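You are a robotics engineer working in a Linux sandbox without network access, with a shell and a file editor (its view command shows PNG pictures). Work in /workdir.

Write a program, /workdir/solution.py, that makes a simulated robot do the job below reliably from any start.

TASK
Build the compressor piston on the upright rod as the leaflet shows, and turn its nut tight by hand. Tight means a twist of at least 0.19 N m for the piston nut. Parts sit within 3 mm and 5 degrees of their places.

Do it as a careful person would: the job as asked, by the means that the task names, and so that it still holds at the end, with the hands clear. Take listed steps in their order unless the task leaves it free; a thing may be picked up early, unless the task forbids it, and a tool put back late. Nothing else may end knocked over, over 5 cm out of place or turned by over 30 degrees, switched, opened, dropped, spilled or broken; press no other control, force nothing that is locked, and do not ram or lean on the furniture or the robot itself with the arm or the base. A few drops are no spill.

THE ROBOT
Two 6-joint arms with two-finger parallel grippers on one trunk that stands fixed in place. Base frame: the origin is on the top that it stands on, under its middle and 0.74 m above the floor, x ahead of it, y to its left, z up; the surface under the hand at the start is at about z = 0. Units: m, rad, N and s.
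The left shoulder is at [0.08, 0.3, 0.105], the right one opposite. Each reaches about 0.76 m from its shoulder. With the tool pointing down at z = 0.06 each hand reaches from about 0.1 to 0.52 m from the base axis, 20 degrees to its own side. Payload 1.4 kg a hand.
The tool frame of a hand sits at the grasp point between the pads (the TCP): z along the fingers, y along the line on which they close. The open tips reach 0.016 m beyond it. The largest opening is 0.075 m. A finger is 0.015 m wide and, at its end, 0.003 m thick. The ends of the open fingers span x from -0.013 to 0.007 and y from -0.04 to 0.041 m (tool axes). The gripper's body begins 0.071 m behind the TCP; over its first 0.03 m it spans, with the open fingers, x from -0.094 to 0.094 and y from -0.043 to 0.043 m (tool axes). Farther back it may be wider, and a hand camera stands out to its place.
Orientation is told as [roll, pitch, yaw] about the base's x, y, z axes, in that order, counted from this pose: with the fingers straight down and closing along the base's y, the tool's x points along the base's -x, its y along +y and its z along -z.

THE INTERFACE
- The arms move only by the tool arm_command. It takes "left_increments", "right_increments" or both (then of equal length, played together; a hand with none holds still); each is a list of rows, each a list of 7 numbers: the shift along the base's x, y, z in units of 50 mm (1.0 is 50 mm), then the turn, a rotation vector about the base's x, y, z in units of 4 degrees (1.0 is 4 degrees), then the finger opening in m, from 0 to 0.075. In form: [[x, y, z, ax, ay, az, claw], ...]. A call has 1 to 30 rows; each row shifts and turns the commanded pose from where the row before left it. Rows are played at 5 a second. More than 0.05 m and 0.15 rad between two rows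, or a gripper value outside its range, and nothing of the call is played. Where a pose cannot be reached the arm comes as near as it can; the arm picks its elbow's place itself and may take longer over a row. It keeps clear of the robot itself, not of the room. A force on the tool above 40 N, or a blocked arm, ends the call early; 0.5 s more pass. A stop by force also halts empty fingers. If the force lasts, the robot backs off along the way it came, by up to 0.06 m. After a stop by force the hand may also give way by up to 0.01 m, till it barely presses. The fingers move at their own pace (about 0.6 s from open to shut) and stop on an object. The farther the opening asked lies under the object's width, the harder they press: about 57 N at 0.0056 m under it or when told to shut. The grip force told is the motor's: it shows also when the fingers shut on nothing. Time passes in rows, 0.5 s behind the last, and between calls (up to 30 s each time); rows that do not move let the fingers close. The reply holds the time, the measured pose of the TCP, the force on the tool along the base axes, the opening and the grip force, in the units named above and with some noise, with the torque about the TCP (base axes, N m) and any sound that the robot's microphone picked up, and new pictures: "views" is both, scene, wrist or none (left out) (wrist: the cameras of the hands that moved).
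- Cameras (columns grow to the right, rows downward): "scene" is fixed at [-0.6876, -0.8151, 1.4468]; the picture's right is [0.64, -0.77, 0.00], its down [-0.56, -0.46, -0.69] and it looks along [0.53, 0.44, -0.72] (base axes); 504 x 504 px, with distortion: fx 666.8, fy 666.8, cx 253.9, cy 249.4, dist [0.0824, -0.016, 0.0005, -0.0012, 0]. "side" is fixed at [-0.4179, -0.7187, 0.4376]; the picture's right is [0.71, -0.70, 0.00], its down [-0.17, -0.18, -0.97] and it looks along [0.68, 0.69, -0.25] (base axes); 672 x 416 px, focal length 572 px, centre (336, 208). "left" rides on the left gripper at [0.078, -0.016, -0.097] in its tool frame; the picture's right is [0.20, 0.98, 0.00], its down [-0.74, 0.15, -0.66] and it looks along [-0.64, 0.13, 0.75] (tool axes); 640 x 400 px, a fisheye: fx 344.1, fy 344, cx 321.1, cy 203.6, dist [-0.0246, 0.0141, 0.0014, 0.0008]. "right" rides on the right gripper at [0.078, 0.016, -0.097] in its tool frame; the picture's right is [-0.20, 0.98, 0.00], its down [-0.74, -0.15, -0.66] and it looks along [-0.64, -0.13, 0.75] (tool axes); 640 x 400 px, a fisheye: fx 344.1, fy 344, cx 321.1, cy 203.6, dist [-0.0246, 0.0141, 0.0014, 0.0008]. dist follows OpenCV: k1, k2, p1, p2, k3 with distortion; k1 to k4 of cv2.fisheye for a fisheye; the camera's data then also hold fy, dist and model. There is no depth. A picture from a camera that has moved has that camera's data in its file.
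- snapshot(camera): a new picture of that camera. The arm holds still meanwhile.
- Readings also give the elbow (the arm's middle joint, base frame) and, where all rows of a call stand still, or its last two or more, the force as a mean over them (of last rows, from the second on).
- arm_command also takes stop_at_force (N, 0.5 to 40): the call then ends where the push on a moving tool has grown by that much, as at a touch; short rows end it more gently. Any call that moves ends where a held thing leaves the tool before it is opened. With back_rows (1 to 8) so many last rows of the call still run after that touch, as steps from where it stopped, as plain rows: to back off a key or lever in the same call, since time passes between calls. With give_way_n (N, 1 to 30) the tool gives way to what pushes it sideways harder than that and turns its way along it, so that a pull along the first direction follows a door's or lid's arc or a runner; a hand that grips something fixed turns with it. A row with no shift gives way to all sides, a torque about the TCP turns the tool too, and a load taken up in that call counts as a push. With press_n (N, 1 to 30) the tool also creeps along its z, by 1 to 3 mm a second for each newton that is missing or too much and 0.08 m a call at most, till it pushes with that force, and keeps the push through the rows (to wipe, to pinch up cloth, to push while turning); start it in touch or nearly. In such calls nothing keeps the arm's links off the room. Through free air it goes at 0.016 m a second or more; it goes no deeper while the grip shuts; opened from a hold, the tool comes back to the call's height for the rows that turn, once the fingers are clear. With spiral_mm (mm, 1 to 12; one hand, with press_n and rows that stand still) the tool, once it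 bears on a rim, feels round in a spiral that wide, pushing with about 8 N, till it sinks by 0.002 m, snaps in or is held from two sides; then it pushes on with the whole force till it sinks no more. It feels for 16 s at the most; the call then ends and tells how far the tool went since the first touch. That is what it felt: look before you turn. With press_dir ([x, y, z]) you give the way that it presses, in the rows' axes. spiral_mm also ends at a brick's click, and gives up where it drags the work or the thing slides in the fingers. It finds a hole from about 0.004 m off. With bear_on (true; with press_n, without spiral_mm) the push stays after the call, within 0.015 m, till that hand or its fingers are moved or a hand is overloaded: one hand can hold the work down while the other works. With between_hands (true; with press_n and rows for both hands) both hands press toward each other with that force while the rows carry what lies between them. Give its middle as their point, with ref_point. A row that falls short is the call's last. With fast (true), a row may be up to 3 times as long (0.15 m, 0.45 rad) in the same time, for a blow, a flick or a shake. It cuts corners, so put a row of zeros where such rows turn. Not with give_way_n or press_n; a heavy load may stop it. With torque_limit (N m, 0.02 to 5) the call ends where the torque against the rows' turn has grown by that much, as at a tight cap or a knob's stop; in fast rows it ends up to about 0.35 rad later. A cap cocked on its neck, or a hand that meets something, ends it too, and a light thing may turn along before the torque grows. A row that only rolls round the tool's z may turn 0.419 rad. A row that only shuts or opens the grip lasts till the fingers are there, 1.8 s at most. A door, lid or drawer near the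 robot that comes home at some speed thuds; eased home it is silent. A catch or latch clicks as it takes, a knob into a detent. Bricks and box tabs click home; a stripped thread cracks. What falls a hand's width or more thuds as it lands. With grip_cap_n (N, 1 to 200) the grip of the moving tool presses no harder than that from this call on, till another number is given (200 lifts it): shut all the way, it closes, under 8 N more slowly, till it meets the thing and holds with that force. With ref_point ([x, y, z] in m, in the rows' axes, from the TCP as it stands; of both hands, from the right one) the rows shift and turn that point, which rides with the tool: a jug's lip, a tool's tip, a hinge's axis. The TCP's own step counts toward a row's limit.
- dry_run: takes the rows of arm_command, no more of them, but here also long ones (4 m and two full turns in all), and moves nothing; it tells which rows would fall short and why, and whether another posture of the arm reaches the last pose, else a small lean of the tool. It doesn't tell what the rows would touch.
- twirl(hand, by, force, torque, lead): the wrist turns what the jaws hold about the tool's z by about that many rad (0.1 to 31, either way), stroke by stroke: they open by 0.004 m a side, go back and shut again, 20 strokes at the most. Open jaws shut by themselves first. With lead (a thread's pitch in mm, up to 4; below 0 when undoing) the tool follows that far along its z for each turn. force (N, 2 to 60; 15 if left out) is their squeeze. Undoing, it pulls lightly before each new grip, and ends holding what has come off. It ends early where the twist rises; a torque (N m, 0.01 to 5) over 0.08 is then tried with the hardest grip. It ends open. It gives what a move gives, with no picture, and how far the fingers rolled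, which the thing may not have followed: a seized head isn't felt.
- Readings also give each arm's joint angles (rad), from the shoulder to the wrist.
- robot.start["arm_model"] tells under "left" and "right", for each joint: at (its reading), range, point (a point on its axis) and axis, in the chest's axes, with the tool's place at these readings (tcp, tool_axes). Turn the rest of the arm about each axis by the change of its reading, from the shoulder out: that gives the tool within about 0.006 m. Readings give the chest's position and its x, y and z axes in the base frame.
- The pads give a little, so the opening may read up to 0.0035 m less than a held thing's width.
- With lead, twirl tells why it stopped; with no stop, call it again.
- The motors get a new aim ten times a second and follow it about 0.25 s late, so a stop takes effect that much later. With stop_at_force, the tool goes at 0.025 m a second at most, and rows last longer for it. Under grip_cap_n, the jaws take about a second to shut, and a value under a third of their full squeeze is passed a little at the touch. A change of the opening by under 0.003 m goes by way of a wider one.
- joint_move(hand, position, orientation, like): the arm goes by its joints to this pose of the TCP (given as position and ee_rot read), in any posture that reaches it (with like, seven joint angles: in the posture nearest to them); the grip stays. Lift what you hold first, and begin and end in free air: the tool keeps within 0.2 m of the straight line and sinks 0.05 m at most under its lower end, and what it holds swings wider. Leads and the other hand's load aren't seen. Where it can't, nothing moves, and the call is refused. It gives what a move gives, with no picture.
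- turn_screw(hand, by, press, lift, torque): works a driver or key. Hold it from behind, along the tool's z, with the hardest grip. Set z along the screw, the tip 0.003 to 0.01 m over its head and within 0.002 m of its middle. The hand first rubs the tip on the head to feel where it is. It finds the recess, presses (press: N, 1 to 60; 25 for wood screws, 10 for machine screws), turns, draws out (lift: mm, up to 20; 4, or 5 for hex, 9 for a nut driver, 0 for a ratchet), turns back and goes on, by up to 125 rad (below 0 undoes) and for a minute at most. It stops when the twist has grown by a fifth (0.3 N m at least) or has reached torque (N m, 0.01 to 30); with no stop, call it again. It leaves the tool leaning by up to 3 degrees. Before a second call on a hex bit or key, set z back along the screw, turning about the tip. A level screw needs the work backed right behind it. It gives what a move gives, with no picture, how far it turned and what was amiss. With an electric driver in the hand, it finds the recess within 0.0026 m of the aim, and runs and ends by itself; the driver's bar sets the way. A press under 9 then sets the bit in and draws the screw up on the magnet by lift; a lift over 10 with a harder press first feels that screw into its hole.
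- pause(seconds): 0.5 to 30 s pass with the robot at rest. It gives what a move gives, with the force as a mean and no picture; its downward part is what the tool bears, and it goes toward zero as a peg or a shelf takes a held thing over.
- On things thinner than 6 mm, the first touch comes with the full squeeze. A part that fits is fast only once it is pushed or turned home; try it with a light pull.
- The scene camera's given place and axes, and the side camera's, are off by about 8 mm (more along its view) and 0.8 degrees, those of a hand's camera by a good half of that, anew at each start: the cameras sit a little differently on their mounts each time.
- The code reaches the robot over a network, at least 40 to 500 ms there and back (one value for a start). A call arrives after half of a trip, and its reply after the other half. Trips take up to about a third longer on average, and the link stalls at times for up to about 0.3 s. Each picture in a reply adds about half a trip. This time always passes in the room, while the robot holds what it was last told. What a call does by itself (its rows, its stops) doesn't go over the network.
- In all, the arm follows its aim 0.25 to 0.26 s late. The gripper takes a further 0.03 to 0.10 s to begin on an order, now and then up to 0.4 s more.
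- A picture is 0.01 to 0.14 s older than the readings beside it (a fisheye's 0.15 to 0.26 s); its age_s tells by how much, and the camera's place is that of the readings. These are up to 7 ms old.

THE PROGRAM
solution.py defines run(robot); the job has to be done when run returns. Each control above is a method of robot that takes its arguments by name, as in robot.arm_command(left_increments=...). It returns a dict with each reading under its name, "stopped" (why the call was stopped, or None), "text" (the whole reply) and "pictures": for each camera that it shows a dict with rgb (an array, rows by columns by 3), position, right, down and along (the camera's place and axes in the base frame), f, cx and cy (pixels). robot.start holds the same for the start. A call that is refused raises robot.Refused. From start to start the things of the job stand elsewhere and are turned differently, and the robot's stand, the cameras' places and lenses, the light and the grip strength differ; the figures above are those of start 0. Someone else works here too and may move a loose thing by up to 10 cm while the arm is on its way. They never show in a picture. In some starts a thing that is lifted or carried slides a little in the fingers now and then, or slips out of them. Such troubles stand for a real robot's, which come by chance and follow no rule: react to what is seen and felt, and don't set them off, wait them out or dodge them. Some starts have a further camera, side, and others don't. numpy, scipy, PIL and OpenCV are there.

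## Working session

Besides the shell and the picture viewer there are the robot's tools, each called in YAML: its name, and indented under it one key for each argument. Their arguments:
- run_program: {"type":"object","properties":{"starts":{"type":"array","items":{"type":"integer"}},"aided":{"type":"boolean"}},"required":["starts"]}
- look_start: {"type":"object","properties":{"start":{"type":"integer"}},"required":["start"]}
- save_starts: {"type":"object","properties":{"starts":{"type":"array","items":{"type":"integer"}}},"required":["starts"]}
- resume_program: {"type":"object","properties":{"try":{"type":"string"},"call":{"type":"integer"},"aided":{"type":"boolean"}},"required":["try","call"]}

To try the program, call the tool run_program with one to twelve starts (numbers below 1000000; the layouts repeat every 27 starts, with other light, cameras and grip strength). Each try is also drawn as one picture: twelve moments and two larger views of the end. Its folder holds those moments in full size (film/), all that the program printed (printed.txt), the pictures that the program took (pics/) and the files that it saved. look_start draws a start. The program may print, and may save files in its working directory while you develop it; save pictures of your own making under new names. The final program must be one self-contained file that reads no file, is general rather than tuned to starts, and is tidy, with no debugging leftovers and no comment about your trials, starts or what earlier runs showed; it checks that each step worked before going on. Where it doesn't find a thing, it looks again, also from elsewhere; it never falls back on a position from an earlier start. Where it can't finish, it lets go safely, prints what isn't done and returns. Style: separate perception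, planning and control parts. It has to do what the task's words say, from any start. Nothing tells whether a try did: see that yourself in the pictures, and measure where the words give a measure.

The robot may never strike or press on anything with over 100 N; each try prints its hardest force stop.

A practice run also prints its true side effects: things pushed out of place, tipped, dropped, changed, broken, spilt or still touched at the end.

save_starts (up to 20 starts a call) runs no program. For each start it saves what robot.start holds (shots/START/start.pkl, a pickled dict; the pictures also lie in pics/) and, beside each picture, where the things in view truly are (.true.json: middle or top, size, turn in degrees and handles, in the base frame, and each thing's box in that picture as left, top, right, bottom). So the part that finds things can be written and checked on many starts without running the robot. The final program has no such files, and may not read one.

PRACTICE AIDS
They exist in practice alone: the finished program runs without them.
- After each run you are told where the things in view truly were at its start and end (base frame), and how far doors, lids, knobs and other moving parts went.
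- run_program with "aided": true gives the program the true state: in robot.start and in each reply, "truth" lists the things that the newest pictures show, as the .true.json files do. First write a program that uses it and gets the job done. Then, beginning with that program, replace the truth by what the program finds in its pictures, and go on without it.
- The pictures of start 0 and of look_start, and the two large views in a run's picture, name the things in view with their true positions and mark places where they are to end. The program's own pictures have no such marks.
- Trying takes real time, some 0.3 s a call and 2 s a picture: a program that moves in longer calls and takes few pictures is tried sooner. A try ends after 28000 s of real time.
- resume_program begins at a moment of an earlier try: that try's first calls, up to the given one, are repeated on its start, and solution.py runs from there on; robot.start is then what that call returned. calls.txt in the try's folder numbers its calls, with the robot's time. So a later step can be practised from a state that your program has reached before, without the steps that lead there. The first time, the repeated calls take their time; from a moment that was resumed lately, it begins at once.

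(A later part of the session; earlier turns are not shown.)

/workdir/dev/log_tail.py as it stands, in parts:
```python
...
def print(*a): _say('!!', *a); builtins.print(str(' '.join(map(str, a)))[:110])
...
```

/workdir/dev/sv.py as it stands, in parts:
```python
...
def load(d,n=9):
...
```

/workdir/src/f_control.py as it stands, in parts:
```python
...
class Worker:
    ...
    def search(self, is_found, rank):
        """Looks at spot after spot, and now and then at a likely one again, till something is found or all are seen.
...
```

```bash
cd /workdir; n=$(grep -n "INSTALL piston" runs/025_start29/dev.txt | cut -d: -f1); sed -n "$n,\$p" runs/025_start29/dev.txt | grep -vE "^   view found [0-9]+ (fix)? shift \[[^]]*\]$" | cut -c1-165 | head -190
```

```text
INSTALL piston nut after call 334
SEARCH 
PICK piston nut left at [340.9 -64.2   0. ] tilt 0 w 24 lean 0.38 yaw -0.78 score -0.3
  #335 t898 r F[-1  0 -1] Tz-0.01 w74.6 lag[-2  0  0 -6  7  3]  
  #336 t900 l F[0 2 1] Tz-0.03 w43.0 lag[-1  2  4  0  0 -6]  
  #337 t902 l F[0 0 1] Tz-0.01 w43.0 lag[-1  2  4 -2  1 -7] pic 
  #338 t906 l F[-1  2  0] Tz-0.01 w43.0 lag[-1  3  2  5  3 -9]  
  #339 t907 l F[ 0 -2  0] Tz-0.01 w43.0 lag[ 1  1  3  2 -1 -9]  
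  #340 t908 l F[0 0 1] Tz-0.01 w43.0 lag[ 0  2  2  4  0 -9] pic 
  #341 t911 l F[0 2 0] Tz-0.04 w43.0 lag[ -2   1  -1   5   0 -13]  
  #342 t912 l F[-1  1  0] Tz-0.02 w43.0 lag[ -1   2  -1   3   2 -11]  
  #343 t914 l F[0 1 0] Tz-0.01 w23.4 lag[-1  2 -1  5  1 -8]  
  #344 t915 l F[ 0  1 -1] Tz0.00 w23.4 lag[-1  2 -6 14  8 -8]  
  #345 t916 l F[2 1 0] Tz0.02 w23.4 lag[-1  2 -6 14  8 -8] pic 
   aloft l sup 0.97 seen 0.66 moved [-0.8  0.3  0.6] [ 1.  -1.6]
CARRY_OVER 
  #346 t922 l F[1 0 0] Tz0.00 w0.0 lag[0 0 0 0 0 0]  stopped in row 9 (left hand): the held thing left the tool; the commanded pose is now the measured one
!! piston nut: the left arm's move ended early: stopped in row 9 (left hand): the held thing left the tool; the commanded pose is now the measured one
EMPTY_HANDS 
LET_GO 
  #347 t924 l F[0 0 0] Tz0.01 w74.8 lag[0 0 0 0 0 0]  
  #348 t925 l F[-1  1 -1] Tz0.01 w74.8 lag[ 0  1  1 -3 -2 -3]  
SEARCH 
LOOK_AT [360.  50.   0.]
  #349 t930 l F[0 0 0] Tz-0.01 w74.8 lag[ 1  1  0  5 -4 -7]  
  #350 t936 r F[1 0 1] Tz-0.06 w74.6 lag[  1  -3   1  -1 -13 -12]  
  #351 t937 r F[0 0 0] Tz-0.04 w74.6 lag[  0  -2   1  -1 -13  -9] pic 
   view found 2 fix shift [ 0.1  0.2 -0.4] NEW piston nut [371.9 -21.8]
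SEARCH 
PICK piston nut right at [371.9 -21.8   0. ] tilt 0 w 24 lean 0.78 yaw 2.19 score -2.7
  #352 t942 r F[-3 -1  0] Tz0.02 w42.7 lag[ -2   0   0   0 -11   0]  
  #353 t943 r F[-1  0 -1] Tz0.01 w42.7 lag[ -2   0   0   1 -12  -2] pic 
  #354 t946 r F[1 0 1] Tz0.03 w42.7 lag[  1  -2   3   8 -24   0]  
  #355 t947 r F[-1  0  0] Tz0.00 w42.7 lag[  1  -3   2   4 -19  -2]  
  #356 t948 r F[0 0 0] Tz0.01 w42.7 lag[  0  -2   2   4 -16   0] pic 
!! piston nut: there is no room for the fingers after all
EMPTY_HANDS 
SEARCH 
SEARCH 
PICK piston nut left at [371.7 -22.    0. ] tilt 0 w 24 lean 0.15 yaw -1.98 score -4.8
  #357 t957 r F[ 0  0 -1] Tz0.00 w74.7 lag[ 1 -1  0 -9  4 10]  
!! piston nut: there is no clear way for the left arm
EMPTY_HANDS 
SEARCH 
SEARCH 
PICK piston nut left at [371.7 -22.    0. ] tilt 0 w 24 lean 0.15 yaw -1.98 score -4.8
!! piston nut: there is no clear way for the left arm
EMPTY_HANDS 
SEARCH 
SEARCH 
PICK piston nut left at [371.7 -22.    0. ] tilt 0 w 24 lean -0.00 yaw -1.98 score -5.3
  #361 t990 l F[-1  1  0] Tz0.04 w42.5 lag[ 0 -1  0  0  2 -4]  
  #362 t991 l F[0 1 0] Tz0.02 w42.5 lag[ 0 -1  0  0  2 -4] pic 
  #363 t997 l F[ 2 -2  1] Tz-0.02 w42.5 lag[ 1 -1  2 -8  1 -8]  
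  #364 t998 l F[ 2 -2  0] Tz-0.03 w42.5 lag[  1  -1   1  -8   5 -13]  
  #365 t999 l F[0 0 0] Tz0.02 w42.5 lag[  1  -1   1  -7   5 -13] pic 
!! piston nut: there is no room for the fingers after all
EMPTY_HANDS 
SEARCH 
SEARCH 
PICK piston nut right at [371.8 -22.2   0. ] tilt 0 w 24 lean 0.70 yaw 2.18 score -2.4
  #367 t1011 l F[1 0 1] Tz0.00 w74.8 lag[  1   1  -2   6  -4 -10]  
  #368 t1018 r F[-1 -1  0] Tz0.03 w42.7 lag[ -1  -2   3   4 -15  -6]  
  #369 t1019 r F[0 0 0] Tz0.02 w42.7 lag[ -1  -2   3   4 -15  -8] pic 
!! piston nut: there is no room for the fingers after all
EMPTY_HANDS 
SEARCH 
SEARCH 
PICK piston nut right at [371.8 -22.2   0. ] tilt 0 w 24 lean 0.84 yaw 2.20 score -2.9
  #370 t1022 r F[-2  0 -1] Tz-0.03 w42.7 lag[ -2  -1   1   0 -10  -1]  
  #371 t1023 r F[-1  0  0] Tz0.02 w42.7 lag[ -2  -1   1  -2 -10   0] pic 
  #372 t1027 r F[-2  0  0] Tz0.04 w42.7 lag[  1  -3   3   4 -17  -5]  
  #373 t1028 r F[1 1 0] Tz-0.02 w42.7 lag[  1  -2   3   7 -21  -8]  
  #374 t1029 r F[1 0 0] Tz0.04 w42.7 lag[  1  -2   4   7 -20  -7] pic 
!! piston nut: it is no longer where it was
EMPTY_HANDS 
SEARCH 
LOOK_AT [360. -50.   0.]
  #375 t1037 r F[ 0  1 -1] Tz0.01 w75.2 lag[ 1 -1  1 -9  5 13]  
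  #376 t1044 l F[-2  2  0] Tz0.00 w74.8 lag[ 1  1  1 -6 -5 -3]  
  #377 t1045 l F[ 0  0 -1] Tz0.01 w74.8 lag[ 1  0  0 -5 -4 -3] pic 
   view found 2 fix shift [-0.2 -0.3  0.6] NEW piston nut [372.5 -22.7]
SEARCH 
PICK piston nut right at [372.5 -22.7   0. ] tilt 0 w 24 lean 0.62 yaw 2.20 score -2.3
  #378 t1054 l F[0 0 0] Tz-0.02 w74.8 lag[  1   0  -3  -1  -2 -11]  
  #379 t1060 r F[-1  0  0] Tz-0.01 w42.8 lag[-3 -3  2 -6 -8 -6]  
  #380 t1062 r F[-1  0  0] Tz-0.04 w42.8 lag[-3 -3  2 -6 -8 -6] pic 
  #381 t1065 r F[ 0 -1  1] Tz0.00 w42.8 lag[  1  -1   3   1 -23   2]  
  #382 t1066 r F[0 0 0] Tz0.01 w42.8 lag[  0  -1   3   7 -23   4]  
  #383 t1067 r F[ 1 -1  0] Tz-0.01 w42.8 lag[  0  -1   3   7 -23   2] pic 
  #384 t1070 r F[0 0 1] Tz0.05 w42.8 lag[  0  -1   4   7 -15   4]  
  #385 t1071 r F[0 0 3] Tz0.03 w42.7 lag[ -1  -1   2   8 -10  -1]  
  #386 t1072 r F[-1  0 -1] Tz-0.04 w42.6 lag[-2 -1 -1  8 -6 -2]  
  #387 t1073 r F[-2  0 -1] Tz0.01 w42.6 lag[-3 -1 -2  6  0 -2]  
  #388 t1074 r F[0 0 0] Tz0.00 w42.6 lag[-2  0 -2  6  3 -4]  
  #389 t1075 r F[ 0  1 -1] Tz0.02 w22.9 lag[-2  0 -1  6 -3  1]  
  #390 t1077 r F[ 1 -1 -1] Tz0.02 w22.9 lag[-2 -2 -4  2  3 -2]  
  #391 t1078 r F[-1 -1  0] Tz0.02 w22.9 lag[-3 -1 -4  2  3 -2] pic 
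   aloft r sup 0.76 seen 0.68 moved [-1.3  2.1 -0.4] [ 0.7 -2.4]
CARRY_OVER 
  #392 t1085 r F[ 0  0 -1] Tz-0.03 w22.9 lag[ -1  -4   0 -11  -3  -6] part[ -0.5  -3.8 194.6] tilt[-0.2  0.6]  
  #393 t1089 l F[0 0 1] Tz0.03 w74.8 lag[ 0  0  0 -6  2 -7]  
LINE_UP 
  #394 t1090 r F[0 0 1] Tz0.01 w22.9 lag[ -2  -2  -2 -21   3  -5] part[ -0.1   0.2 180.7] tilt[0.3 0.6]  
   aloft r sup 0.96 seen 0.66 moved [-3.2 -3.4  2. ] [2.6 2.3]
   aloft l sup 0.90 seen 0.62 moved [-2.7  1.5 -3.7] [10.6 -1.1]
   #395 TRI [ -1.6  -1.4 180.7] [3.2 2.7] moved [-1.5 -1.7 -0. ] chi [  4.7   4.7   5.8 707.7] TRUE [334.   48.  181.5] tilt 176
  #396 t1094 r F[1 1 0] Tz-0.01 w22.9 lag[ -1  -1  -2 -16   1  -5] part[  1.1   0.9 179.4] tilt[-0.1 -0.3]  
  #397 t1095 r F[1 1 0] Tz0.00 w22.9 lag[ -2  -1  -3 -16   2  -4] part[ -0.2   0.4 175.5] tilt[ 0.  -0.1]  
SLIDE_DOWN 
  #398 t1096 r F[-1  0  1] Tz-0.02 w22.9 lag[ -2  -1   1 -10  -1  -1] part[ -0.7   0.9 170.9] tilt[-0.1 -0.5]  
  #399 t1098 r F[-1  1 -1] Tz-0.01 w22.9 lag[-3 -1  2 -6 -2 -1] part[ -1.6   0.6 167.6] tilt[-0.2 -0.7]  
  #400 t1098 r F[0 2 2] Tz0.02 w22.9 lag[-3 -1  4 -4 -4  0] part[ -1.4   0.5 166.1] tilt[-0.3 -0.8]  
LET_GO 
  #401 t1100 r F[0 0 1] Tz-0.02 w75.3 lag[-2 -2  3 -6 -2  1]  
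  #402 t1102 r F[-1  1  0] Tz0.00 w75.3 lag[ -2   1  -3 -12  -3  -1]  
   aloft r sup 0.89 seen 1.00 moved [ 0.4  1.1 -0.7] [ 0.5 -0.6]
   aloft l sup 0.85 seen 1.00 moved [ 0.  -1.3  0.8] [-3.5  2.2]
   #403 TRI [ -0.2   0.  165.6] [-0.8  0.7] moved [-0.2  0.   0.1] chi [3.  0.8 5.9 7.6] None
STROKES Strokes(side='left', lean=np.float64(0.84), first=np.float64(0.400783194811984), last=np.float64(-1.8681448327806445))
  #404 t1110 r F[ 1 -1  2] Tz0.00 w75.3 lag[ 0 -1  1 -7  3  5]  
  #405 t1113 l F[ 0  1 -2] Tz-0.01 w42.9 lag[-1  1 -3  4  3 -5]  
  #406 t1114 l F[0 1 1] Tz-0.02 w42.9 lag[ 0  1 -2  3  1 -7] pic 
   aloft l sup 0.80 seen 1.00 moved [-0.8  0.7  0.1] [ 0.2 -0. ]
  #407 t1117 l F[ 0 -1  1] Tz0.05 w42.9 lag[-1  0  1 -2 -3 -3]  
  #408 t1118 l F[0 0 0] Tz-0.01 w42.9 lag[-1  0  2 -4 -4 -6] pic 
   aloft l sup 0.75 seen 1.00 moved [-1.8  1.   0.3] [ 0.7 -0.2]
  #409 t1121 l F[-1  0 -1] Tz0.00 w42.9 lag[  0   0   0   2  -2 -10]  
  #410 t1122 l F[ 0 -1  1] Tz-0.05 w42.9 lag[ 0  0 -1  0 -1 -9]  
  #411 t1123 l F[1 1 1] Tz-0.06 w23.4 lag[ 0  0 -1  3 -3 -8]  
NUT yaw -4 z 165.1 spin -64 (0.16549999999999998, 173.0, 180)
  #412 t1127 l F[0 0 0] Tz0.04 w23.3 lag[  1   0   1  -7 -11  -2]  
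    twist 0.04 yaw -106.6
  #413 t1129 l F[-1  1  0] Tz-0.02 w43.1 lag[  1   0   1  -9 -10  -1]  
  #414 t1133 l F[-1  1 -1] Tz-0.03 w43.1 lag[ 0  0 -2 -2 -1 -8]  
  #415 t1134 l F[-1  0 -1] Tz-0.01 w43.1 lag[  0  -1  -2   0  -1 -13]  
  #416 t1136 l F[1 0 2] Tz-0.03 w23.1 lag[ -1   1  -2   5   0 -11]  
NUT yaw 13 z 164.6 spin -107 (0.16549999999999998, 71.0, 180)
  #417 t1140 l F[-2  1  0] Tz0.02 w23.0 lag[  0   0   0  -1 -11  -8]  
    twist 0.04 yaw -107.0
  #418 t1142 l F[0 0 0] Tz-0.02 w43.1 lag[ 0  0  0 -4 -8 -8]  
  #419 t1146 l F[-1  2 -2] Tz-0.04 w43.1 lag[  0   0  -2  -5  -4 -10]  
  #420 t1147 l F[ 0 -1  1] Tz-0.05 w43.1 lag[  0   0  -2  -2  -1 -11]  
  #421 t1148 l F[0 0 0] Tz-0.03 w23.0 lag[ 0  1 -2  1  0 -7]  
NUT yaw 13 z 164.0 spin -107 (0.1645, -49.0, 180)
  #422 t1153 l F[-3  1  0] Tz0.03 w23.0 lag[  1   0  -1  -4 -11  -9]  
    twist 0.06 yaw -107.0
  #423 t1154 l F[ 0 -1 -1] Tz-0.01 w43.3 lag[  0   0  -1  -4 -11 -11]  
  #424 t1158 l F[ 0  1 -1] Tz-0.01 w43.3 lag[  0   1  -2  -5  -4 -10]  
  #425 t1160 l F[0 0 0] Tz-0.01 w43.3 lag[  0   1  -2  -5  -4 -10] pic 
   aloft l sup 0.95 seen 1.00 moved [-0.8 -0.5 -0. ] [4.6 0.2]
  #426 t1165 l F[-1  1  0] Tz0.01 w43.3 lag[ 0  0 -2 -3 -1 -7]  
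  #427 t1166 l F[0 1 0] Tz0.01 w23.0 lag[ 0  2 -2  3  0 -6]  
NUT yaw 13 z 163.6 spin -107 (0.1645, -169.0, 180)
  #428 t1170 l F[-3  0  0] Tz0.00 w23.0 lag[  0   1  -1   0 -12 -10]  
    twist 0.03 yaw -107.1
  #429 t1172 l F[-1  0 -1] Tz0.02 w43.0 lag[  1   1  -2   1 -10  -8]  
  #430 t1176 l F[-1  2 -1] Tz0.01 w43.0 lag[  0   1  -3  -1  -1 -11]  
  #431 t1177 l F[ 1  0 -1] Tz-0.01 w43.0 lag[ 0 -1 -3  2  3 -9]  
  #432 t1178 l F[ 0 -2  1] Tz-0.02 w43.0 lag[ 0 -1 -3  0  2 -7]  
  #433 t1180 l F[ 1 -1  0] Tz0.01 w23.3 lag[ 0  1 -4 11  4 -5]  
NUT yaw 13 z 163.0 spin -107 (0.1635, 71.0, 180)
  #434 t1184 l F[-2  1  0] Tz0.05 w23.3 lag[  0   0  -2  -1  -6 -10]  
    twist 0.07 yaw -107.1
  #435 t1186 l F[0 0 1] Tz0.00 w43.0 lag[ 1  0 -2 -5 -7 -9]  
  #436 t1190 l F[0 1 0] Tz0.00 w43.0 lag[  0   1  -3   0  -1 -15]  
  #437 t1191 l F[ 0  1 -1] Tz0.02 w43.0 lag[  0   1  -3  -3  -2 -12]  
  #438 t1192 l F[0 1 0] Tz0.01 w23.1 lag[ 0  2 -2  3  1 -7]  
NUT yaw 13 z 162.4 spin -107 (0.1635, -49.0, 180)
  #439 t1197 l F[-1  2  1] Tz0.04 w23.1 lag[ 0  0 -1 -1 -8 -6]  
    twist 0.05 yaw -106.5
  #440 t1198 l F[-1  0  0] Tz0.00 w42.9 lag[ 0  1 -1 -2 -5 -5]  
  #441 t1203 l F[-1  2 -1] Tz-0.03 w42.9 lag[ 1  1 -3 -2 -5 -9]  
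  #442 t1204 l F[ 0  1 -1] Tz-0.02 w42.9 lag[ 0  0 -2 -2 -3 -9] pic 
   aloft l sup 0.93 seen 1.00 moved [-1.1  0.2 -0.2] [4.5 0.4]
  #443 t1208 l F[ 0 -1  0] Tz0.01 w42.9 lag[ 1 -1 -2 -3 -5 -7]  
  #444 t1210 l F[0 0 0] Tz0.00 w23.0 lag[ 1  1 -2  8 -4 -5]  
NUT yaw 13 z 161.5 spin -107 (0.1625, -169.0, 180)
  #445 t1214 l F[-3  0 -1] Tz-0.01 w23.0 lag[ 0 -1  0 -4 -8 -9]  
    twist 0.02 yaw -107.1
  #446 t1215 l F[0 1 0] Tz0.03 w43.0 lag[  1   0  -1  -4  -4 -10]  
  #447 t1220 l F[ 0  2 -1] Tz-0.03 w43.0 lag[ 0  2 -2  0  1 -9]  
  #448 t1221 l F[-1  1 -1] Tz-0.02 w43.0 lag[  0   0  -3   3   5 -11]  
  #449 t1223 l F[1 0 1] Tz-0.03 w23.1 lag[  0   3  -3  11   4 -12]  
NUT yaw 13 z 161.0 spin -107 (0.1615, 71.0, 180)
  #450 t1227 l F[-4  1  0] Tz0.05 w23.0 lag[ 0  1 -1 -2 -9 -9]  
    twist 0.08 yaw -107.1
  #451 t1228 l F[-1 -1  0] Tz0.02 w42.9 lag[ 0  1 -1  1 -6 -9]  
  #452 t1233 l F[-1  1 -1] Tz-0.04 w42.9 lag[ 1  0 -2 -2 -1 -7]  
  #453 t1234 l F[0 1 1] Tz-0.01 w42.9 lag[ 1 -1 -2 -6 -4 -6]  
```

```bash
cd /workdir; grep -h -A0 -E "^[A-Za-z.]*Error" runs/02[0-5]_*/dev.txt | sort | uniq -c; python - <<'E'
import pickle,glob,collections,re
c=collections.Counter()
for f in sorted(glob.glob('runs/025_*/log.pkl')):
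    for r in pickle.load(open(f,'rb')):
        for l in r.get('text','').splitlines():
            if re.search('sound|hear|crack|click|thud',l): c[(f[5:16],l[:100])]+=1
for k,v in c.items(): print(v,k)
E
du -sh runs; df -h /workdir | tail -1
```

```text
      8 --
      9 RuntimeError: time cap
1 ('025_start29', 'heard: thud')
1 ('025_start38', 'heard: thud')
1 ('025_start40', 'heard: thud')
1 ('025_start41', 'heard: thud')
9.8G	runs
/dev/vda        252G   12G   70G  15% /
```

run_program:
  starts: [27004,54005,81006,108008,135016,162017,189018,216019,243001,270002,297011,324013]
  aided: true

```text
start 27004: the program ran to its end; ended at 996 s after 465 calls; force stops 0; side effects: none; picture: runs/026_start27004/film.png
truly, at the start (base frame, m): tall carrier middle [0.248, 0.015, 0.01], turned 95.0 degrees; rider band middle [0.477, 0.07, 0.007], turned -151.0 degrees; short carrier middle [0.161, -0.005, 0.007], turned 91.0 degrees; sealing ring middle [0.207, 0.182, 0.004], turned 66.0 degrees; short carrier middle [0.455, 0.206, 0.007], turned 169.0 degrees; sealing ring middle [0.182, -0.084, 0.004], turned 167.0 degrees; short carrier middle [0.337, -0.129, 0.007], turned -81.0 degrees; breaker ring middle [0.464, -0.043, 0.004], turned -117.0 degrees; tall carrier middle [0.347, 0.231, 0.01], turned -147.0 degrees; rider band middle [0.432, 0.333, 0.007], turned 114.0 degrees; end plate middle [0.538, 0.385, 0.005], turned 59.0 degrees; piston nut middle [0.401, -0.251, 0.007], turned 136.0 degrees; leaflet middle [0.661, -0.024, 0.133], turned -87.0 degrees
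truly, at the end (base frame, m): tall carrier middle [0.335, 0.05, 0.136], turned 117.0 degrees; rider band middle [0.335, 0.05, 0.139], turned -170.0 degrees; short carrier middle [0.335, 0.05, 0.093], turned 124.0 degrees; sealing ring middle [0.335, 0.05, 0.109], turned 42.0 degrees; short carrier middle [0.335, 0.05, 0.119], turned 161.0 degrees; sealing ring middle [0.335, 0.049, 0.095], turned -164.0 degrees; short carrier middle [0.335, 0.05, 0.106], turned -69.0 degrees; breaker ring middle [0.334, 0.05, 0.122], turned -100.0 degrees; tall carrier middle [0.335, 0.05, 0.076], turned -179.0 degrees; rider band middle [0.335, 0.049, 0.079], turned 64.0 degrees; end plate middle [0.335, 0.05, 0.151], turned -1.0 degrees; piston nut middle [0.335, 0.05, 0.162], turned 141.0 degrees
short carrier: the left arm's move ended early: stopped in row 1 (left hand): the held thing left the tool; th
built 11 sim 996 real 1882 cpu 269 calls 466

start 54005: the program ran to its end; ended at 923 s after 468 calls; force stops 0; side effects: none; picture: runs/026_start54005/film.png
truly, at the start (base frame, m): tall carrier middle [0.254, -0.103, 0.01], turned -39.0 degrees; rider band middle [0.137, -0.105, 0.007], turned -26.0 degrees; short carrier middle [0.437, 0.111, 0.007], turned -125.0 degrees; sealing ring middle [0.22, 0.092, 0.004], turned 165.0 degrees; short carrier middle [0.489, -0.133, 0.007], turned -164.0 degrees; sealing ring middle [0.244, -0.329, 0.004], turned -135.0 degrees; short carrier middle [0.377, -0.146, 0.007], turned 43.0 degrees; breaker ring middle [0.096, 0.007, 0.004], turned -31.0 degrees; tall carrier middle [0.408, -0.347, 0.01], turned 72.0 degrees; rider band middle [0.483, -0.01, 0.007], turned 175.0 degrees; end plate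 middle [0.304, 0.202, 0.005], turned -106.0 degrees; piston nut middle [0.453, -0.254, 0.007], turned -118.0 degrees; leaflet middle [0.671, 0.011, 0.133], turned -93.0 degrees
truly, at the end (base frame, m): tall carrier middle [0.335, 0.0, 0.076], turned -28.0 degrees; rider band middle [0.335, 0.0, 0.139], turned -6.0 degrees; short carrier middle [0.335, 0.0, 0.093], turned -148.0 degrees; sealing ring middle [0.336, 0.0, 0.095], turned 164.0 degrees; short carrier middle [0.335, 0.0, 0.119], turned -147.0 degrees; sealing ring middle [0.335, 0.0, 0.108], turned -51.0 degrees; short carrier middle [0.335, 0.0, 0.106], turned 42.0 degrees; breaker ring middle [0.336, 0.0, 0.122], turned 63.0 degrees; tall carrier middle [0.335, 0.0, 0.136], turned 117.0 degrees; rider band middle [0.335, 0.0, 0.079], turned 172.0 degrees; end plate middle [0.335, 0.0, 0.151], turned -145.0 degrees; piston nut middle [0.335, 0.0, 0.162], turned -129.0 degrees
built 11 sim 923 real 1805 cpu 258 calls 469

start 81006: the program ran to its end; ended at 1204 s after 495 calls; force stops 0; side effects: none; picture: runs/026_start81006/film.png
truly, at the start (base frame, m): tall carrier middle [0.192, -0.009, 0.01], turned 136.0 degrees; rider band middle [0.476, -0.262, 0.007], turned -22.0 degrees; short carrier middle [0.295, -0.101, 0.007], turned 97.0 degrees; sealing ring middle [0.477, 0.017, 0.004], turned -16.0 degrees; short carrier middle [0.287, 0.172, 0.007], turned 113.0 degrees; sealing ring middle [0.169, -0.195, 0.004], turned -7.0 degrees; short carrier middle [0.212, -0.106, 0.007], turned 93.0 degrees; breaker ring middle [0.458, 0.177, 0.004], turned -23.0 degrees; tall carrier middle [0.436, -0.091, 0.01], turned -99.0 degrees; rider band middle [0.336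, 0.088, 0.007], turned -175.0 degrees; end plate middle [0.192, 0.26, 0.005], turned -41.0 degrees; piston nut middle [0.408, -0.219, 0.007], turned 121.0 degrees; leaflet middle [0.669, 0.13, 0.133], turned -91.0 degrees
truly, at the end (base frame, m): tall carrier middle [0.335, 0.0, 0.076], turned -157.0 degrees; rider band middle [0.335, 0.001, 0.079], turned 21.0 degrees; short carrier middle [0.335, 0.0, 0.119], turned 94.0 degrees; sealing ring middle [0.335, -0.001, 0.109], turned -32.0 degrees; short carrier middle [0.335, 0.0, 0.106], turned 93.0 degrees; sealing ring middle [0.335, -0.001, 0.095], turned 21.0 degrees; short carrier middle [0.335, 0.0, 0.093], turned 115.0 degrees; breaker ring middle [0.335, -0.001, 0.122], turned -57.0 degrees; tall carrier middle [0.335, 0.0, 0.136], turned -84.0 degrees; rider band middle [0.335, -0.001, 0.139], turned -143.0 degrees; end plate middle [0.335, 0.0, 0.151], turned -64.0 degrees; piston nut middle [0.335, 0.0, 0.162], turned 138.0 degrees
tall carrier: the left arm's move ended early: stopped in row 8 (left hand): the held thing left the tool; the
built 11 sim 1204 real 2158 cpu 363 calls 496

start 108008: the program ran to its end; ended at 902 s after 447 calls; force stops 0; side effects: none; picture: runs/026_start108008/film.png
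truly, at the start (base frame, m): tall carrier middle [0.475, 0.111, 0.01], turned -113.0 degrees; rider band middle [0.355, -0.212, 0.007], turned 77.0 degrees; short carrier middle [0.256, -0.184, 0.007], turned -150.0 degrees; sealing ring middle [0.282, 0.194, 0.004], turned -100.0 degrees; short carrier middle [0.441, 0.225, 0.007], turned -165.0 degrees; sealing ring middle [0.397, -0.316, 0.004], turned 165.0 degrees; short carrier middle [0.437, -0.216, 0.007], turned 86.0 degrees; breaker ring middle [0.218, 0.281, 0.004], turned 97.0 degrees; tall carrier middle [0.441, 0.001, 0.01], turned 149.0 degrees; rider band middle [0.243, 0.038, 0.007], turned 89.0 degrees; end plate middle [0.162, -0.007, 0.005], turned -55.0 degrees; piston nut middle [0.242, -0.049, 0.007], turned -150.0 degrees; leaflet middle [0.645, -0.02, 0.133], turned -95.0 degrees
truly, at the end (base frame, m): tall carrier middle [0.335, -0.05, 0.136], turned -145.0 degrees; rider band middle [0.336, -0.05, 0.079], turned 102.0 degrees; short carrier middle [0.335, -0.05, 0.119], turned -131.0 degrees; sealing ring middle [0.335, -0.05, 0.109], turned -126.0 degrees; short carrier middle [0.335, -0.05, 0.093], turned 153.0 degrees; sealing ring middle [0.336, -0.05, 0.095], turned -150.0 degrees; short carrier middle [0.335, -0.05, 0.106], turned 113.0 degrees; breaker ring middle [0.336, -0.05, 0.122], turned 61.0 degrees; tall carrier middle [0.335, -0.05, 0.076], turned 134.0 degrees; rider band middle [0.335, -0.05, 0.139], turned 76.0 degrees; end plate middle [0.335, -0.05, 0.151], turned -90.0 degrees; piston nut middle [0.335, -0.05, 0.162], turned 126.0 degrees
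built 11 sim 902 real 1801 cpu 273 calls 448

start 135016: the program ran to its end; ended at 1108 s after 443 calls; force stops 0; side effects: none; picture: runs/026_start135016/film.png
truly, at the start (base frame, m): tall carrier middle [0.263, 0.133, 0.01], turned 166.0 degrees; rider band middle [0.418, -0.385, 0.007], turned -98.0 degrees; short carrier middle [0.223, -0.008, 0.007], turned -148.0 degrees; sealing ring middle [0.389, 0.14, 0.004], turned 91.0 degrees; short carrier middle [0.314, -0.17, 0.007], turned 28.0 degrees; sealing ring middle [0.209, -0.218, 0.004], turned 65.0 degrees; short carrier middle [0.392, -0.219, 0.007], turned 1.0 degrees; breaker ring middle [0.443, 0.238, 0.004], turned -165.0 degrees; tall carrier middle [0.312, -0.388, 0.01], turned 177.0 degrees; rider band middle [0.476, -0.021, 0.007], turned -48.0 degrees; end plate middle [0.333, 0.237, 0.005], turned -112.0 degrees; piston nut middle [0.406, -0.311, 0.007], turned 124.0 degrees; leaflet middle [0.666, -0.091, 0.133], turned -92.0 degrees
truly, at the end (base frame, m): tall carrier middle [0.335, -0.05, 0.136], turned 138.0 degrees; rider band middle [0.336, -0.05, 0.079], turned -42.0 degrees; short carrier middle [0.335, -0.05, 0.093], turned -139.0 degrees; sealing ring middle [0.336, -0.05, 0.109], turned 78.0 degrees; short carrier middle [0.335, -0.05, 0.119], turned 40.0 degrees; sealing ring middle [0.335, -0.05, 0.095], turned 85.0 degrees; short carrier middle [0.335, -0.05, 0.106], turned 28.0 degrees; breaker ring middle [0.335, -0.051, 0.122], turned 148.0 degrees; tall carrier middle [0.335, -0.05, 0.076], turned -124.0 degrees; rider band middle [0.335, -0.049, 0.139], turned -56.0 degrees; end plate middle [0.335, -0.05, 0.151], turned -157.0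 degrees; piston nut middle [0.335, -0.05, 0.162], turned 132.0 degrees
piston nut: it does not sit in its place
built 11 sim 1108 real 1882 cpu 264 calls 444

start 162017: the program ran to its end; ended at 1001 s after 475 calls; force stops 0; side effects: none; picture: runs/026_start162017/film.png
truly, at the start (base frame, m): tall carrier middle [0.194, 0.133, 0.01], turned -33.0 degrees; rider band middle [0.212, -0.028, 0.007], turned -136.0 degrees; short carrier middle [0.323, 0.093, 0.007], turned 90.0 degrees; sealing ring middle [0.253, 0.3, 0.004], turned -163.0 degrees; short carrier middle [0.474, -0.057, 0.007], turned 134.0 degrees; sealing ring middle [0.131, -0.173, 0.004], turned 8.0 degrees; short carrier middle [0.3, -0.353, 0.007], turned 150.0 degrees; breaker ring middle [0.398, 0.277, 0.004], turned -158.0 degrees; tall carrier middle [0.354, -0.238, 0.01], turned -13.0 degrees; rider band middle [0.433, 0.079, 0.007], turned 32.0 degrees; end plate middle [0.517, 0.095, 0.005], turned -72.0 degrees; piston nut middle [0.541, -0.323, 0.007], turned 114.0 degrees; leaflet middle [0.68, -0.091, 0.133], turned -88.0 degrees
truly, at the end (base frame, m): tall carrier middle [0.335, -0.05, 0.076], turned -70.0 degrees; rider band middle [0.335, -0.049, 0.079], turned -126.0 degrees; short carrier middle [0.335, -0.05, 0.093], turned 71.0 degrees; sealing ring middle [0.336, -0.05, 0.095], turned 162.0 degrees; short carrier middle [0.335, -0.05, 0.119], turned 138.0 degrees; sealing ring middle [0.335, -0.051, 0.108], turned 65.0 degrees; short carrier middle [0.335, -0.05, 0.106], turned -160.0 degrees; breaker ring middle [0.335, -0.051, 0.122], turned 145.0 degrees; tall carrier middle [0.335, -0.05, 0.136], turned -5.0 degrees;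 rider band middle [0.336, -0.05, 0.139], turned 31.0 degrees; end plate middle [0.335, -0.05, 0.151], turned -110.0 degrees; piston nut middle [0.335, -0.05, 0.162], turned 115.0 degrees
tall carrier: it is no longer where it was
sealing ring: the left arm's move ended early: left hand out of reach, approached as far as the arm can: row 1
built 11 sim 1001 real 1899 cpu 271 calls 476

start 189018: the program ran to its end; ended at 895 s after 445 calls; force stops 0; side effects: none; picture: runs/026_start189018/film.png
truly, at the start (base frame, m): tall carrier middle [0.497, 0.084, 0.01], turned 149.0 degrees; rider band middle [0.356, -0.115, 0.007], turned -47.0 degrees; short carrier middle [0.284, 0.119, 0.007], turned -106.0 degrees; sealing ring middle [0.274, -0.143, 0.004], turned 8.0 degrees; short carrier middle [0.445, 0.235, 0.007], turned -47.0 degrees; sealing ring middle [0.48, -0.243, 0.004], turned -20.0 degrees; short carrier middle [0.409, -0.335, 0.007], turned -61.0 degrees; breaker ring middle [0.134, 0.186, 0.004], turned -56.0 degrees; tall carrier middle [0.242, -0.298, 0.01], turned -139.0 degrees; rider band middle [0.243, 0.256, 0.007], turned 123.0 degrees; end plate middle [0.16, -0.02, 0.005], turned 108.0 degrees; piston nut middle [0.447, -0.114, 0.007], turned -127.0 degrees; leaflet middle [0.672, -0.044, 0.133], turned -88.0 degrees
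truly, at the end (base frame, m): tall carrier middle [0.335, 0.0, 0.136], turned 123.0 degrees; rider band middle [0.335, 0.001, 0.079], turned -33.0 degrees; short carrier middle [0.335, 0.0, 0.106], turned -117.0 degrees; sealing ring middle [0.336, 0.0, 0.095], turned 17.0 degrees; short carrier middle [0.335, 0.0, 0.093], turned -88.0 degrees; sealing ring middle [0.336, 0.0, 0.109], turned 17.0 degrees; short carrier middle [0.335, 0.0, 0.119], turned -11.0 degrees; breaker ring middle [0.336, 0.0, 0.122], turned -116.0 degrees; tall carrier middle [0.335, 0.0, 0.076], turned -115.0 degrees; rider band middle [0.336, 0.0, 0.139], turned 95.0 degrees; end plate middle [0.335, 0.0, 0.151], turned 130.0 degrees; piston nut middle [0.335, 0.0, 0.162], turned -163.0 degrees
built 11 sim 895 real 1769 cpu 264 calls 446

start 216019: the program ran to its end; ended at 998 s after 465 calls; force stops 0; side effects: none; picture: runs/026_start216019/film.png
truly, at the start (base frame, m): tall carrier middle [0.282, -0.198, 0.01], turned -179.0 degrees; rider band middle [0.206, -0.125, 0.007], turned -17.0 degrees; short carrier middle [0.47, -0.017, 0.007], turned 155.0 degrees; sealing ring middle [0.221, -0.02, 0.004], turned -148.0 degrees; short carrier middle [0.423, 0.112, 0.007], turned -105.0 degrees; sealing ring middle [0.388, -0.362, 0.004], turned 0.0 degrees; short carrier middle [0.275, -0.338, 0.007], turned -120.0 degrees; breaker ring middle [0.453, -0.125, 0.004], turned -86.0 degrees; tall carrier middle [0.459, -0.21, 0.01], turned -6.0 degrees; rider band middle [0.384, 0.239, 0.007], turned 145.0 degrees; end plate middle [0.176, 0.081, 0.005], turned 128.0 degrees; piston nut middle [0.157, -0.034, 0.007], turned -92.0 degrees; leaflet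 middle [0.652, -0.023, 0.133], turned -90.0 degrees
truly, at the end (base frame, m): tall carrier middle [0.335, -0.05, 0.076], turned -156.0 degrees; rider band middle [0.335, -0.05, 0.139], turned -5.0 degrees; short carrier middle [0.335, -0.05, 0.093], turned 135.0 degrees; sealing ring middle [0.336, -0.05, 0.095], turned -159.0 degrees; short carrier middle [0.335, -0.05, 0.106], turned -117.0 degrees; sealing ring middle [0.335, -0.051, 0.108], turned 48.0 degrees; short carrier middle [0.335, -0.05, 0.119], turned -51.0 degrees; breaker ring middle [0.335, -0.05, 0.122], turned -74.0 degrees; tall carrier middle [0.335, -0.05, 0.136], turned 17.0 degrees; rider band middle [0.336, -0.05, 0.079], turned 125.0 degrees; end plate middle [0.335, -0.05, 0.151], turned 88.0 degrees; piston nut middle [0.335, -0.05, 0.162], turned -180.0 degrees
built 11 sim 998 real 1937 cpu 302 calls 466

start 243001: the program ran to its end; ended at 998 s after 467 calls; force stops 0; side effects: none; picture: runs/026_start243001/film.png
truly, at the start (base frame, m): tall carrier middle [0.22, 0.092, 0.01], turned -87.0 degrees; rider band middle [0.136, -0.169, 0.007], turned 171.0 degrees; short carrier middle [0.451, -0.148, 0.007], turned 5.0 degrees; sealing ring middle [0.313, 0.093, 0.004], turned -170.0 degrees; short carrier middle [0.458, 0.023, 0.007], turned 53.0 degrees; sealing ring middle [0.299, -0.345, 0.004], turned -31.0 degrees; short carrier middle [0.175, 0.012, 0.007], turned -147.0 degrees; breaker ring middle [0.469, 0.133, 0.004], turned 28.0 degrees; tall carrier middle [0.267, -0.201, 0.01], turned 0.0 degrees; rider band middle [0.405, 0.307, 0.007], turned -11.0 degrees; end plate middle [0.144, 0.27, 0.005], turned 178.0 degrees; piston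 nut middle [0.409, -0.259, 0.007], turned -177.0 degrees; leaflet middle [0.623, -0.031, 0.133], turned -90.0 degrees
truly, at the end (base frame, m): tall carrier middle [0.285, -0.05, 0.136], turned -111.0 degrees; rider band middle [0.285, -0.05, 0.139], turned -169.0 degrees; short carrier middle [0.285, -0.05, 0.106], turned 29.0 degrees; sealing ring middle [0.285, -0.051, 0.095], turned 170.0 degrees; short carrier middle [0.285, -0.05, 0.119], turned 85.0 degrees; sealing ring middle [0.285, -0.049, 0.109], turned 25.0 degrees; short carrier middle [0.285, -0.05, 0.093], turned -138.0 degrees; breaker ring middle [0.285, -0.051, 0.122], turned -11.0 degrees; tall carrier middle [0.285, -0.05, 0.076], turned 8.0 degrees; rider band middle [0.284, -0.05, 0.079], turned -72.0 degrees; end plate middle [0.285, -0.05, 0.151], turned 82.0 degrees; piston nut middle [0.285, -0.05, 0.162], turned -162.0 degrees
short carrier: it is no longer where it was
built 11 sim 998 real 1906 cpu 294 calls 468

start 270002: the program ran to its end; ended at 993 s after 460 calls; force stops 0; side effects: none; picture: runs/026_start270002/film.png
truly, at the start (base frame, m): tall carrier middle [0.489, 0.119, 0.01], turned 143.0 degrees; rider band middle [0.212, 0.135, 0.007], turned -143.0 degrees; short carrier middle [0.184, -0.056, 0.007], turned -25.0 degrees; sealing ring middle [0.214, 0.236, 0.004], turned 97.0 degrees; short carrier middle [0.332, 0.374, 0.007], turned 29.0 degrees; sealing ring middle [0.297, -0.164, 0.004], turned -175.0 degrees; short carrier middle [0.432, -0.049, 0.007], turned 85.0 degrees; breaker ring middle [0.527, 0.363, 0.004], turned -78.0 degrees; tall carrier middle [0.461, -0.161, 0.01], turned 120.0 degrees; rider band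 middle [0.429, 0.229, 0.007], turned 145.0 degrees; end plate middle [0.303, 0.272, 0.005], turned -13.0 degrees; piston nut middle [0.342, -0.07, 0.007], turned 73.0 degrees; leaflet middle [0.666, 0.097, 0.133], turned -92.0 degrees
truly, at the end (base frame, m): tall carrier middle [0.335, 0.05, 0.076], turned 120.0 degrees; rider band middle [0.336, 0.05, 0.079], turned -176.0 degrees; short carrier middle [0.335, 0.05, 0.093], turned 1.0 degrees; sealing ring middle [0.335, 0.05, 0.108], turned 70.0 degrees; short carrier middle [0.335, 0.05, 0.106], turned -34.0 degrees; sealing ring middle [0.336, 0.05, 0.095], turned -158.0 degrees; short carrier middle [0.335, 0.05, 0.119], turned 48.0 degrees; breaker ring middle [0.335, 0.05, 0.122], turned -135.0 degrees; tall carrier middle [0.335, 0.05, 0.136], turned 146.0 degrees; rider band middle [0.335, 0.05, 0.139], turned 107.0 degrees; end plate middle [0.335, 0.05, 0.151], turned -57.0 degrees; piston nut middle [0.335, 0.05, 0.162], turned 32.0 degrees
rider band: it is no longer where it was
built 11 sim 993 real 1847 cpu 264 calls 461

start 297011: the program ran to its end; ended at 1350 s after 521 calls; force stops 0; side effects: none; picture: runs/026_start297011/film.png
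truly, at the start (base frame, m): tall carrier middle [0.398, 0.396, 0.01], turned -178.0 degrees; rider band middle [0.313, 0.023, 0.007], turned 83.0 degrees; short carrier middle [0.251, -0.123, 0.007], turned -91.0 degrees; sealing ring middle [0.177, 0.41, 0.004], turned -1.0 degrees; short carrier middle [0.444, 0.312, 0.007], turned -53.0 degrees; sealing ring middle [0.128, 0.167, 0.004], turned -119.0 degrees; short carrier middle [0.223, -0.022, 0.007], turned -17.0 degrees; breaker ring middle [0.312, 0.418, 0.004], turned 105.0 degrees; tall carrier middle [0.106, -0.081, 0.01], turned -150.0 degrees; rider band middle [0.461, 0.133, 0.007], turned 142.0 degrees; end plate middle [0.263, 0.107, 0.005], turned -27.0 degrees; piston nut middle [0.467, -0.029, 0.007], turned 51.0 degrees; leaflet middle [0.648, 0.103, 0.133], turned -89.0 degrees
truly, at the end (base frame, m): tall carrier middle [0.335, 0.2, 0.076], turned 144.0 degrees; rider band middle [0.335, 0.199, 0.079], turned 107.0 degrees; short carrier middle [0.335, 0.2, 0.106], turned -52.0 degrees; sealing ring middle [0.336, 0.2, 0.108], turned -103.0 degrees; short carrier middle [0.335, 0.2, 0.093], turned -79.0 degrees; sealing ring middle [0.335, 0.201, 0.095], turned -144.0 degrees; short carrier middle [0.335, 0.2, 0.119], turned 178.0 degrees; breaker ring middle [0.336, 0.2, 0.122], turned 54.0 degrees; tall carrier middle [0.335, 0.2, 0.136], turned -62.0 degrees; rider band middle [0.336, 0.2, 0.139], turned 125.0 degrees; end plate middle [0.335, 0.2, 0.151], turned 21.0 degrees; piston nut middle [0.335, 0.2, 0.162], turned 52.0 degrees
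short carrier: the left arm's move ended early: stopped in row 8 (left hand): the held thing left the tool; th
built 11 sim 1350 real 2095 cpu 319 calls 522

start 324013: the program ran to its end; ended at 1007 s after 498 calls; force stops 0; side effects: none; picture: runs/026_start324013/film.png
truly, at the start (base frame, m): tall carrier middle [0.35, 0.077, 0.01], turned -34.0 degrees; rider band middle [0.44, -0.15, 0.007], turned -174.0 degrees; short carrier middle [0.215, -0.169, 0.007], turned -117.0 degrees; sealing ring middle [0.293, 0.156, 0.004], turned 1.0 degrees; short carrier middle [0.185, 0.156, 0.007], turned -108.0 degrees; sealing ring middle [0.369, -0.26, 0.004], turned -93.0 degrees; short carrier middle [0.372, -0.369, 0.007], turned 171.0 degrees; breaker ring middle [0.522, -0.02, 0.004], turned -66.0 degrees; tall carrier middle [0.423, -0.012, 0.01], turned 61.0 degrees; rider band middle [0.463, 0.078, 0.007], turned -71.0 degrees; end plate middle [0.249, 0.057, 0.005], turned -76.0 degrees; piston nut middle [0.523, -0.191, 0.007], turned -21.0 degrees; leaflet middle [0.674, -0.026, 0.133], turned -90.0 degrees
truly, at the end (base frame, m): tall carrier middle [0.335, -0.05, 0.076], turned -46.0 degrees; rider band middle [0.335, -0.049, 0.079], turned -157.0 degrees; short carrier middle [0.335, -0.05, 0.093], turned -102.0 degrees; sealing ring middle [0.336, -0.05, 0.108], turned -26.0 degrees; short carrier middle [0.335, -0.05, 0.119], turned -149.0 degrees; sealing ring middle [0.335, -0.051, 0.095], turned -89.0 degrees; short carrier middle [0.335, -0.05, 0.106], turned -138.0 degrees; breaker ring middle [0.335, -0.05, 0.122], turned -38.0 degrees; tall carrier middle [0.335, -0.05, 0.136], turned 53.0 degrees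; rider band middle [0.336, -0.05, 0.139], turned -68.0 degrees; end plate middle [0.335, -0.05, 0.151], turned -105.0 degrees; piston nut middle [0.335, -0.05, 0.162], turned -5.0 degrees
rider band: it did not go home, so it is lifted and lined up anew
built 11 sim 1007 real 1990 cpu 313 calls 499
```

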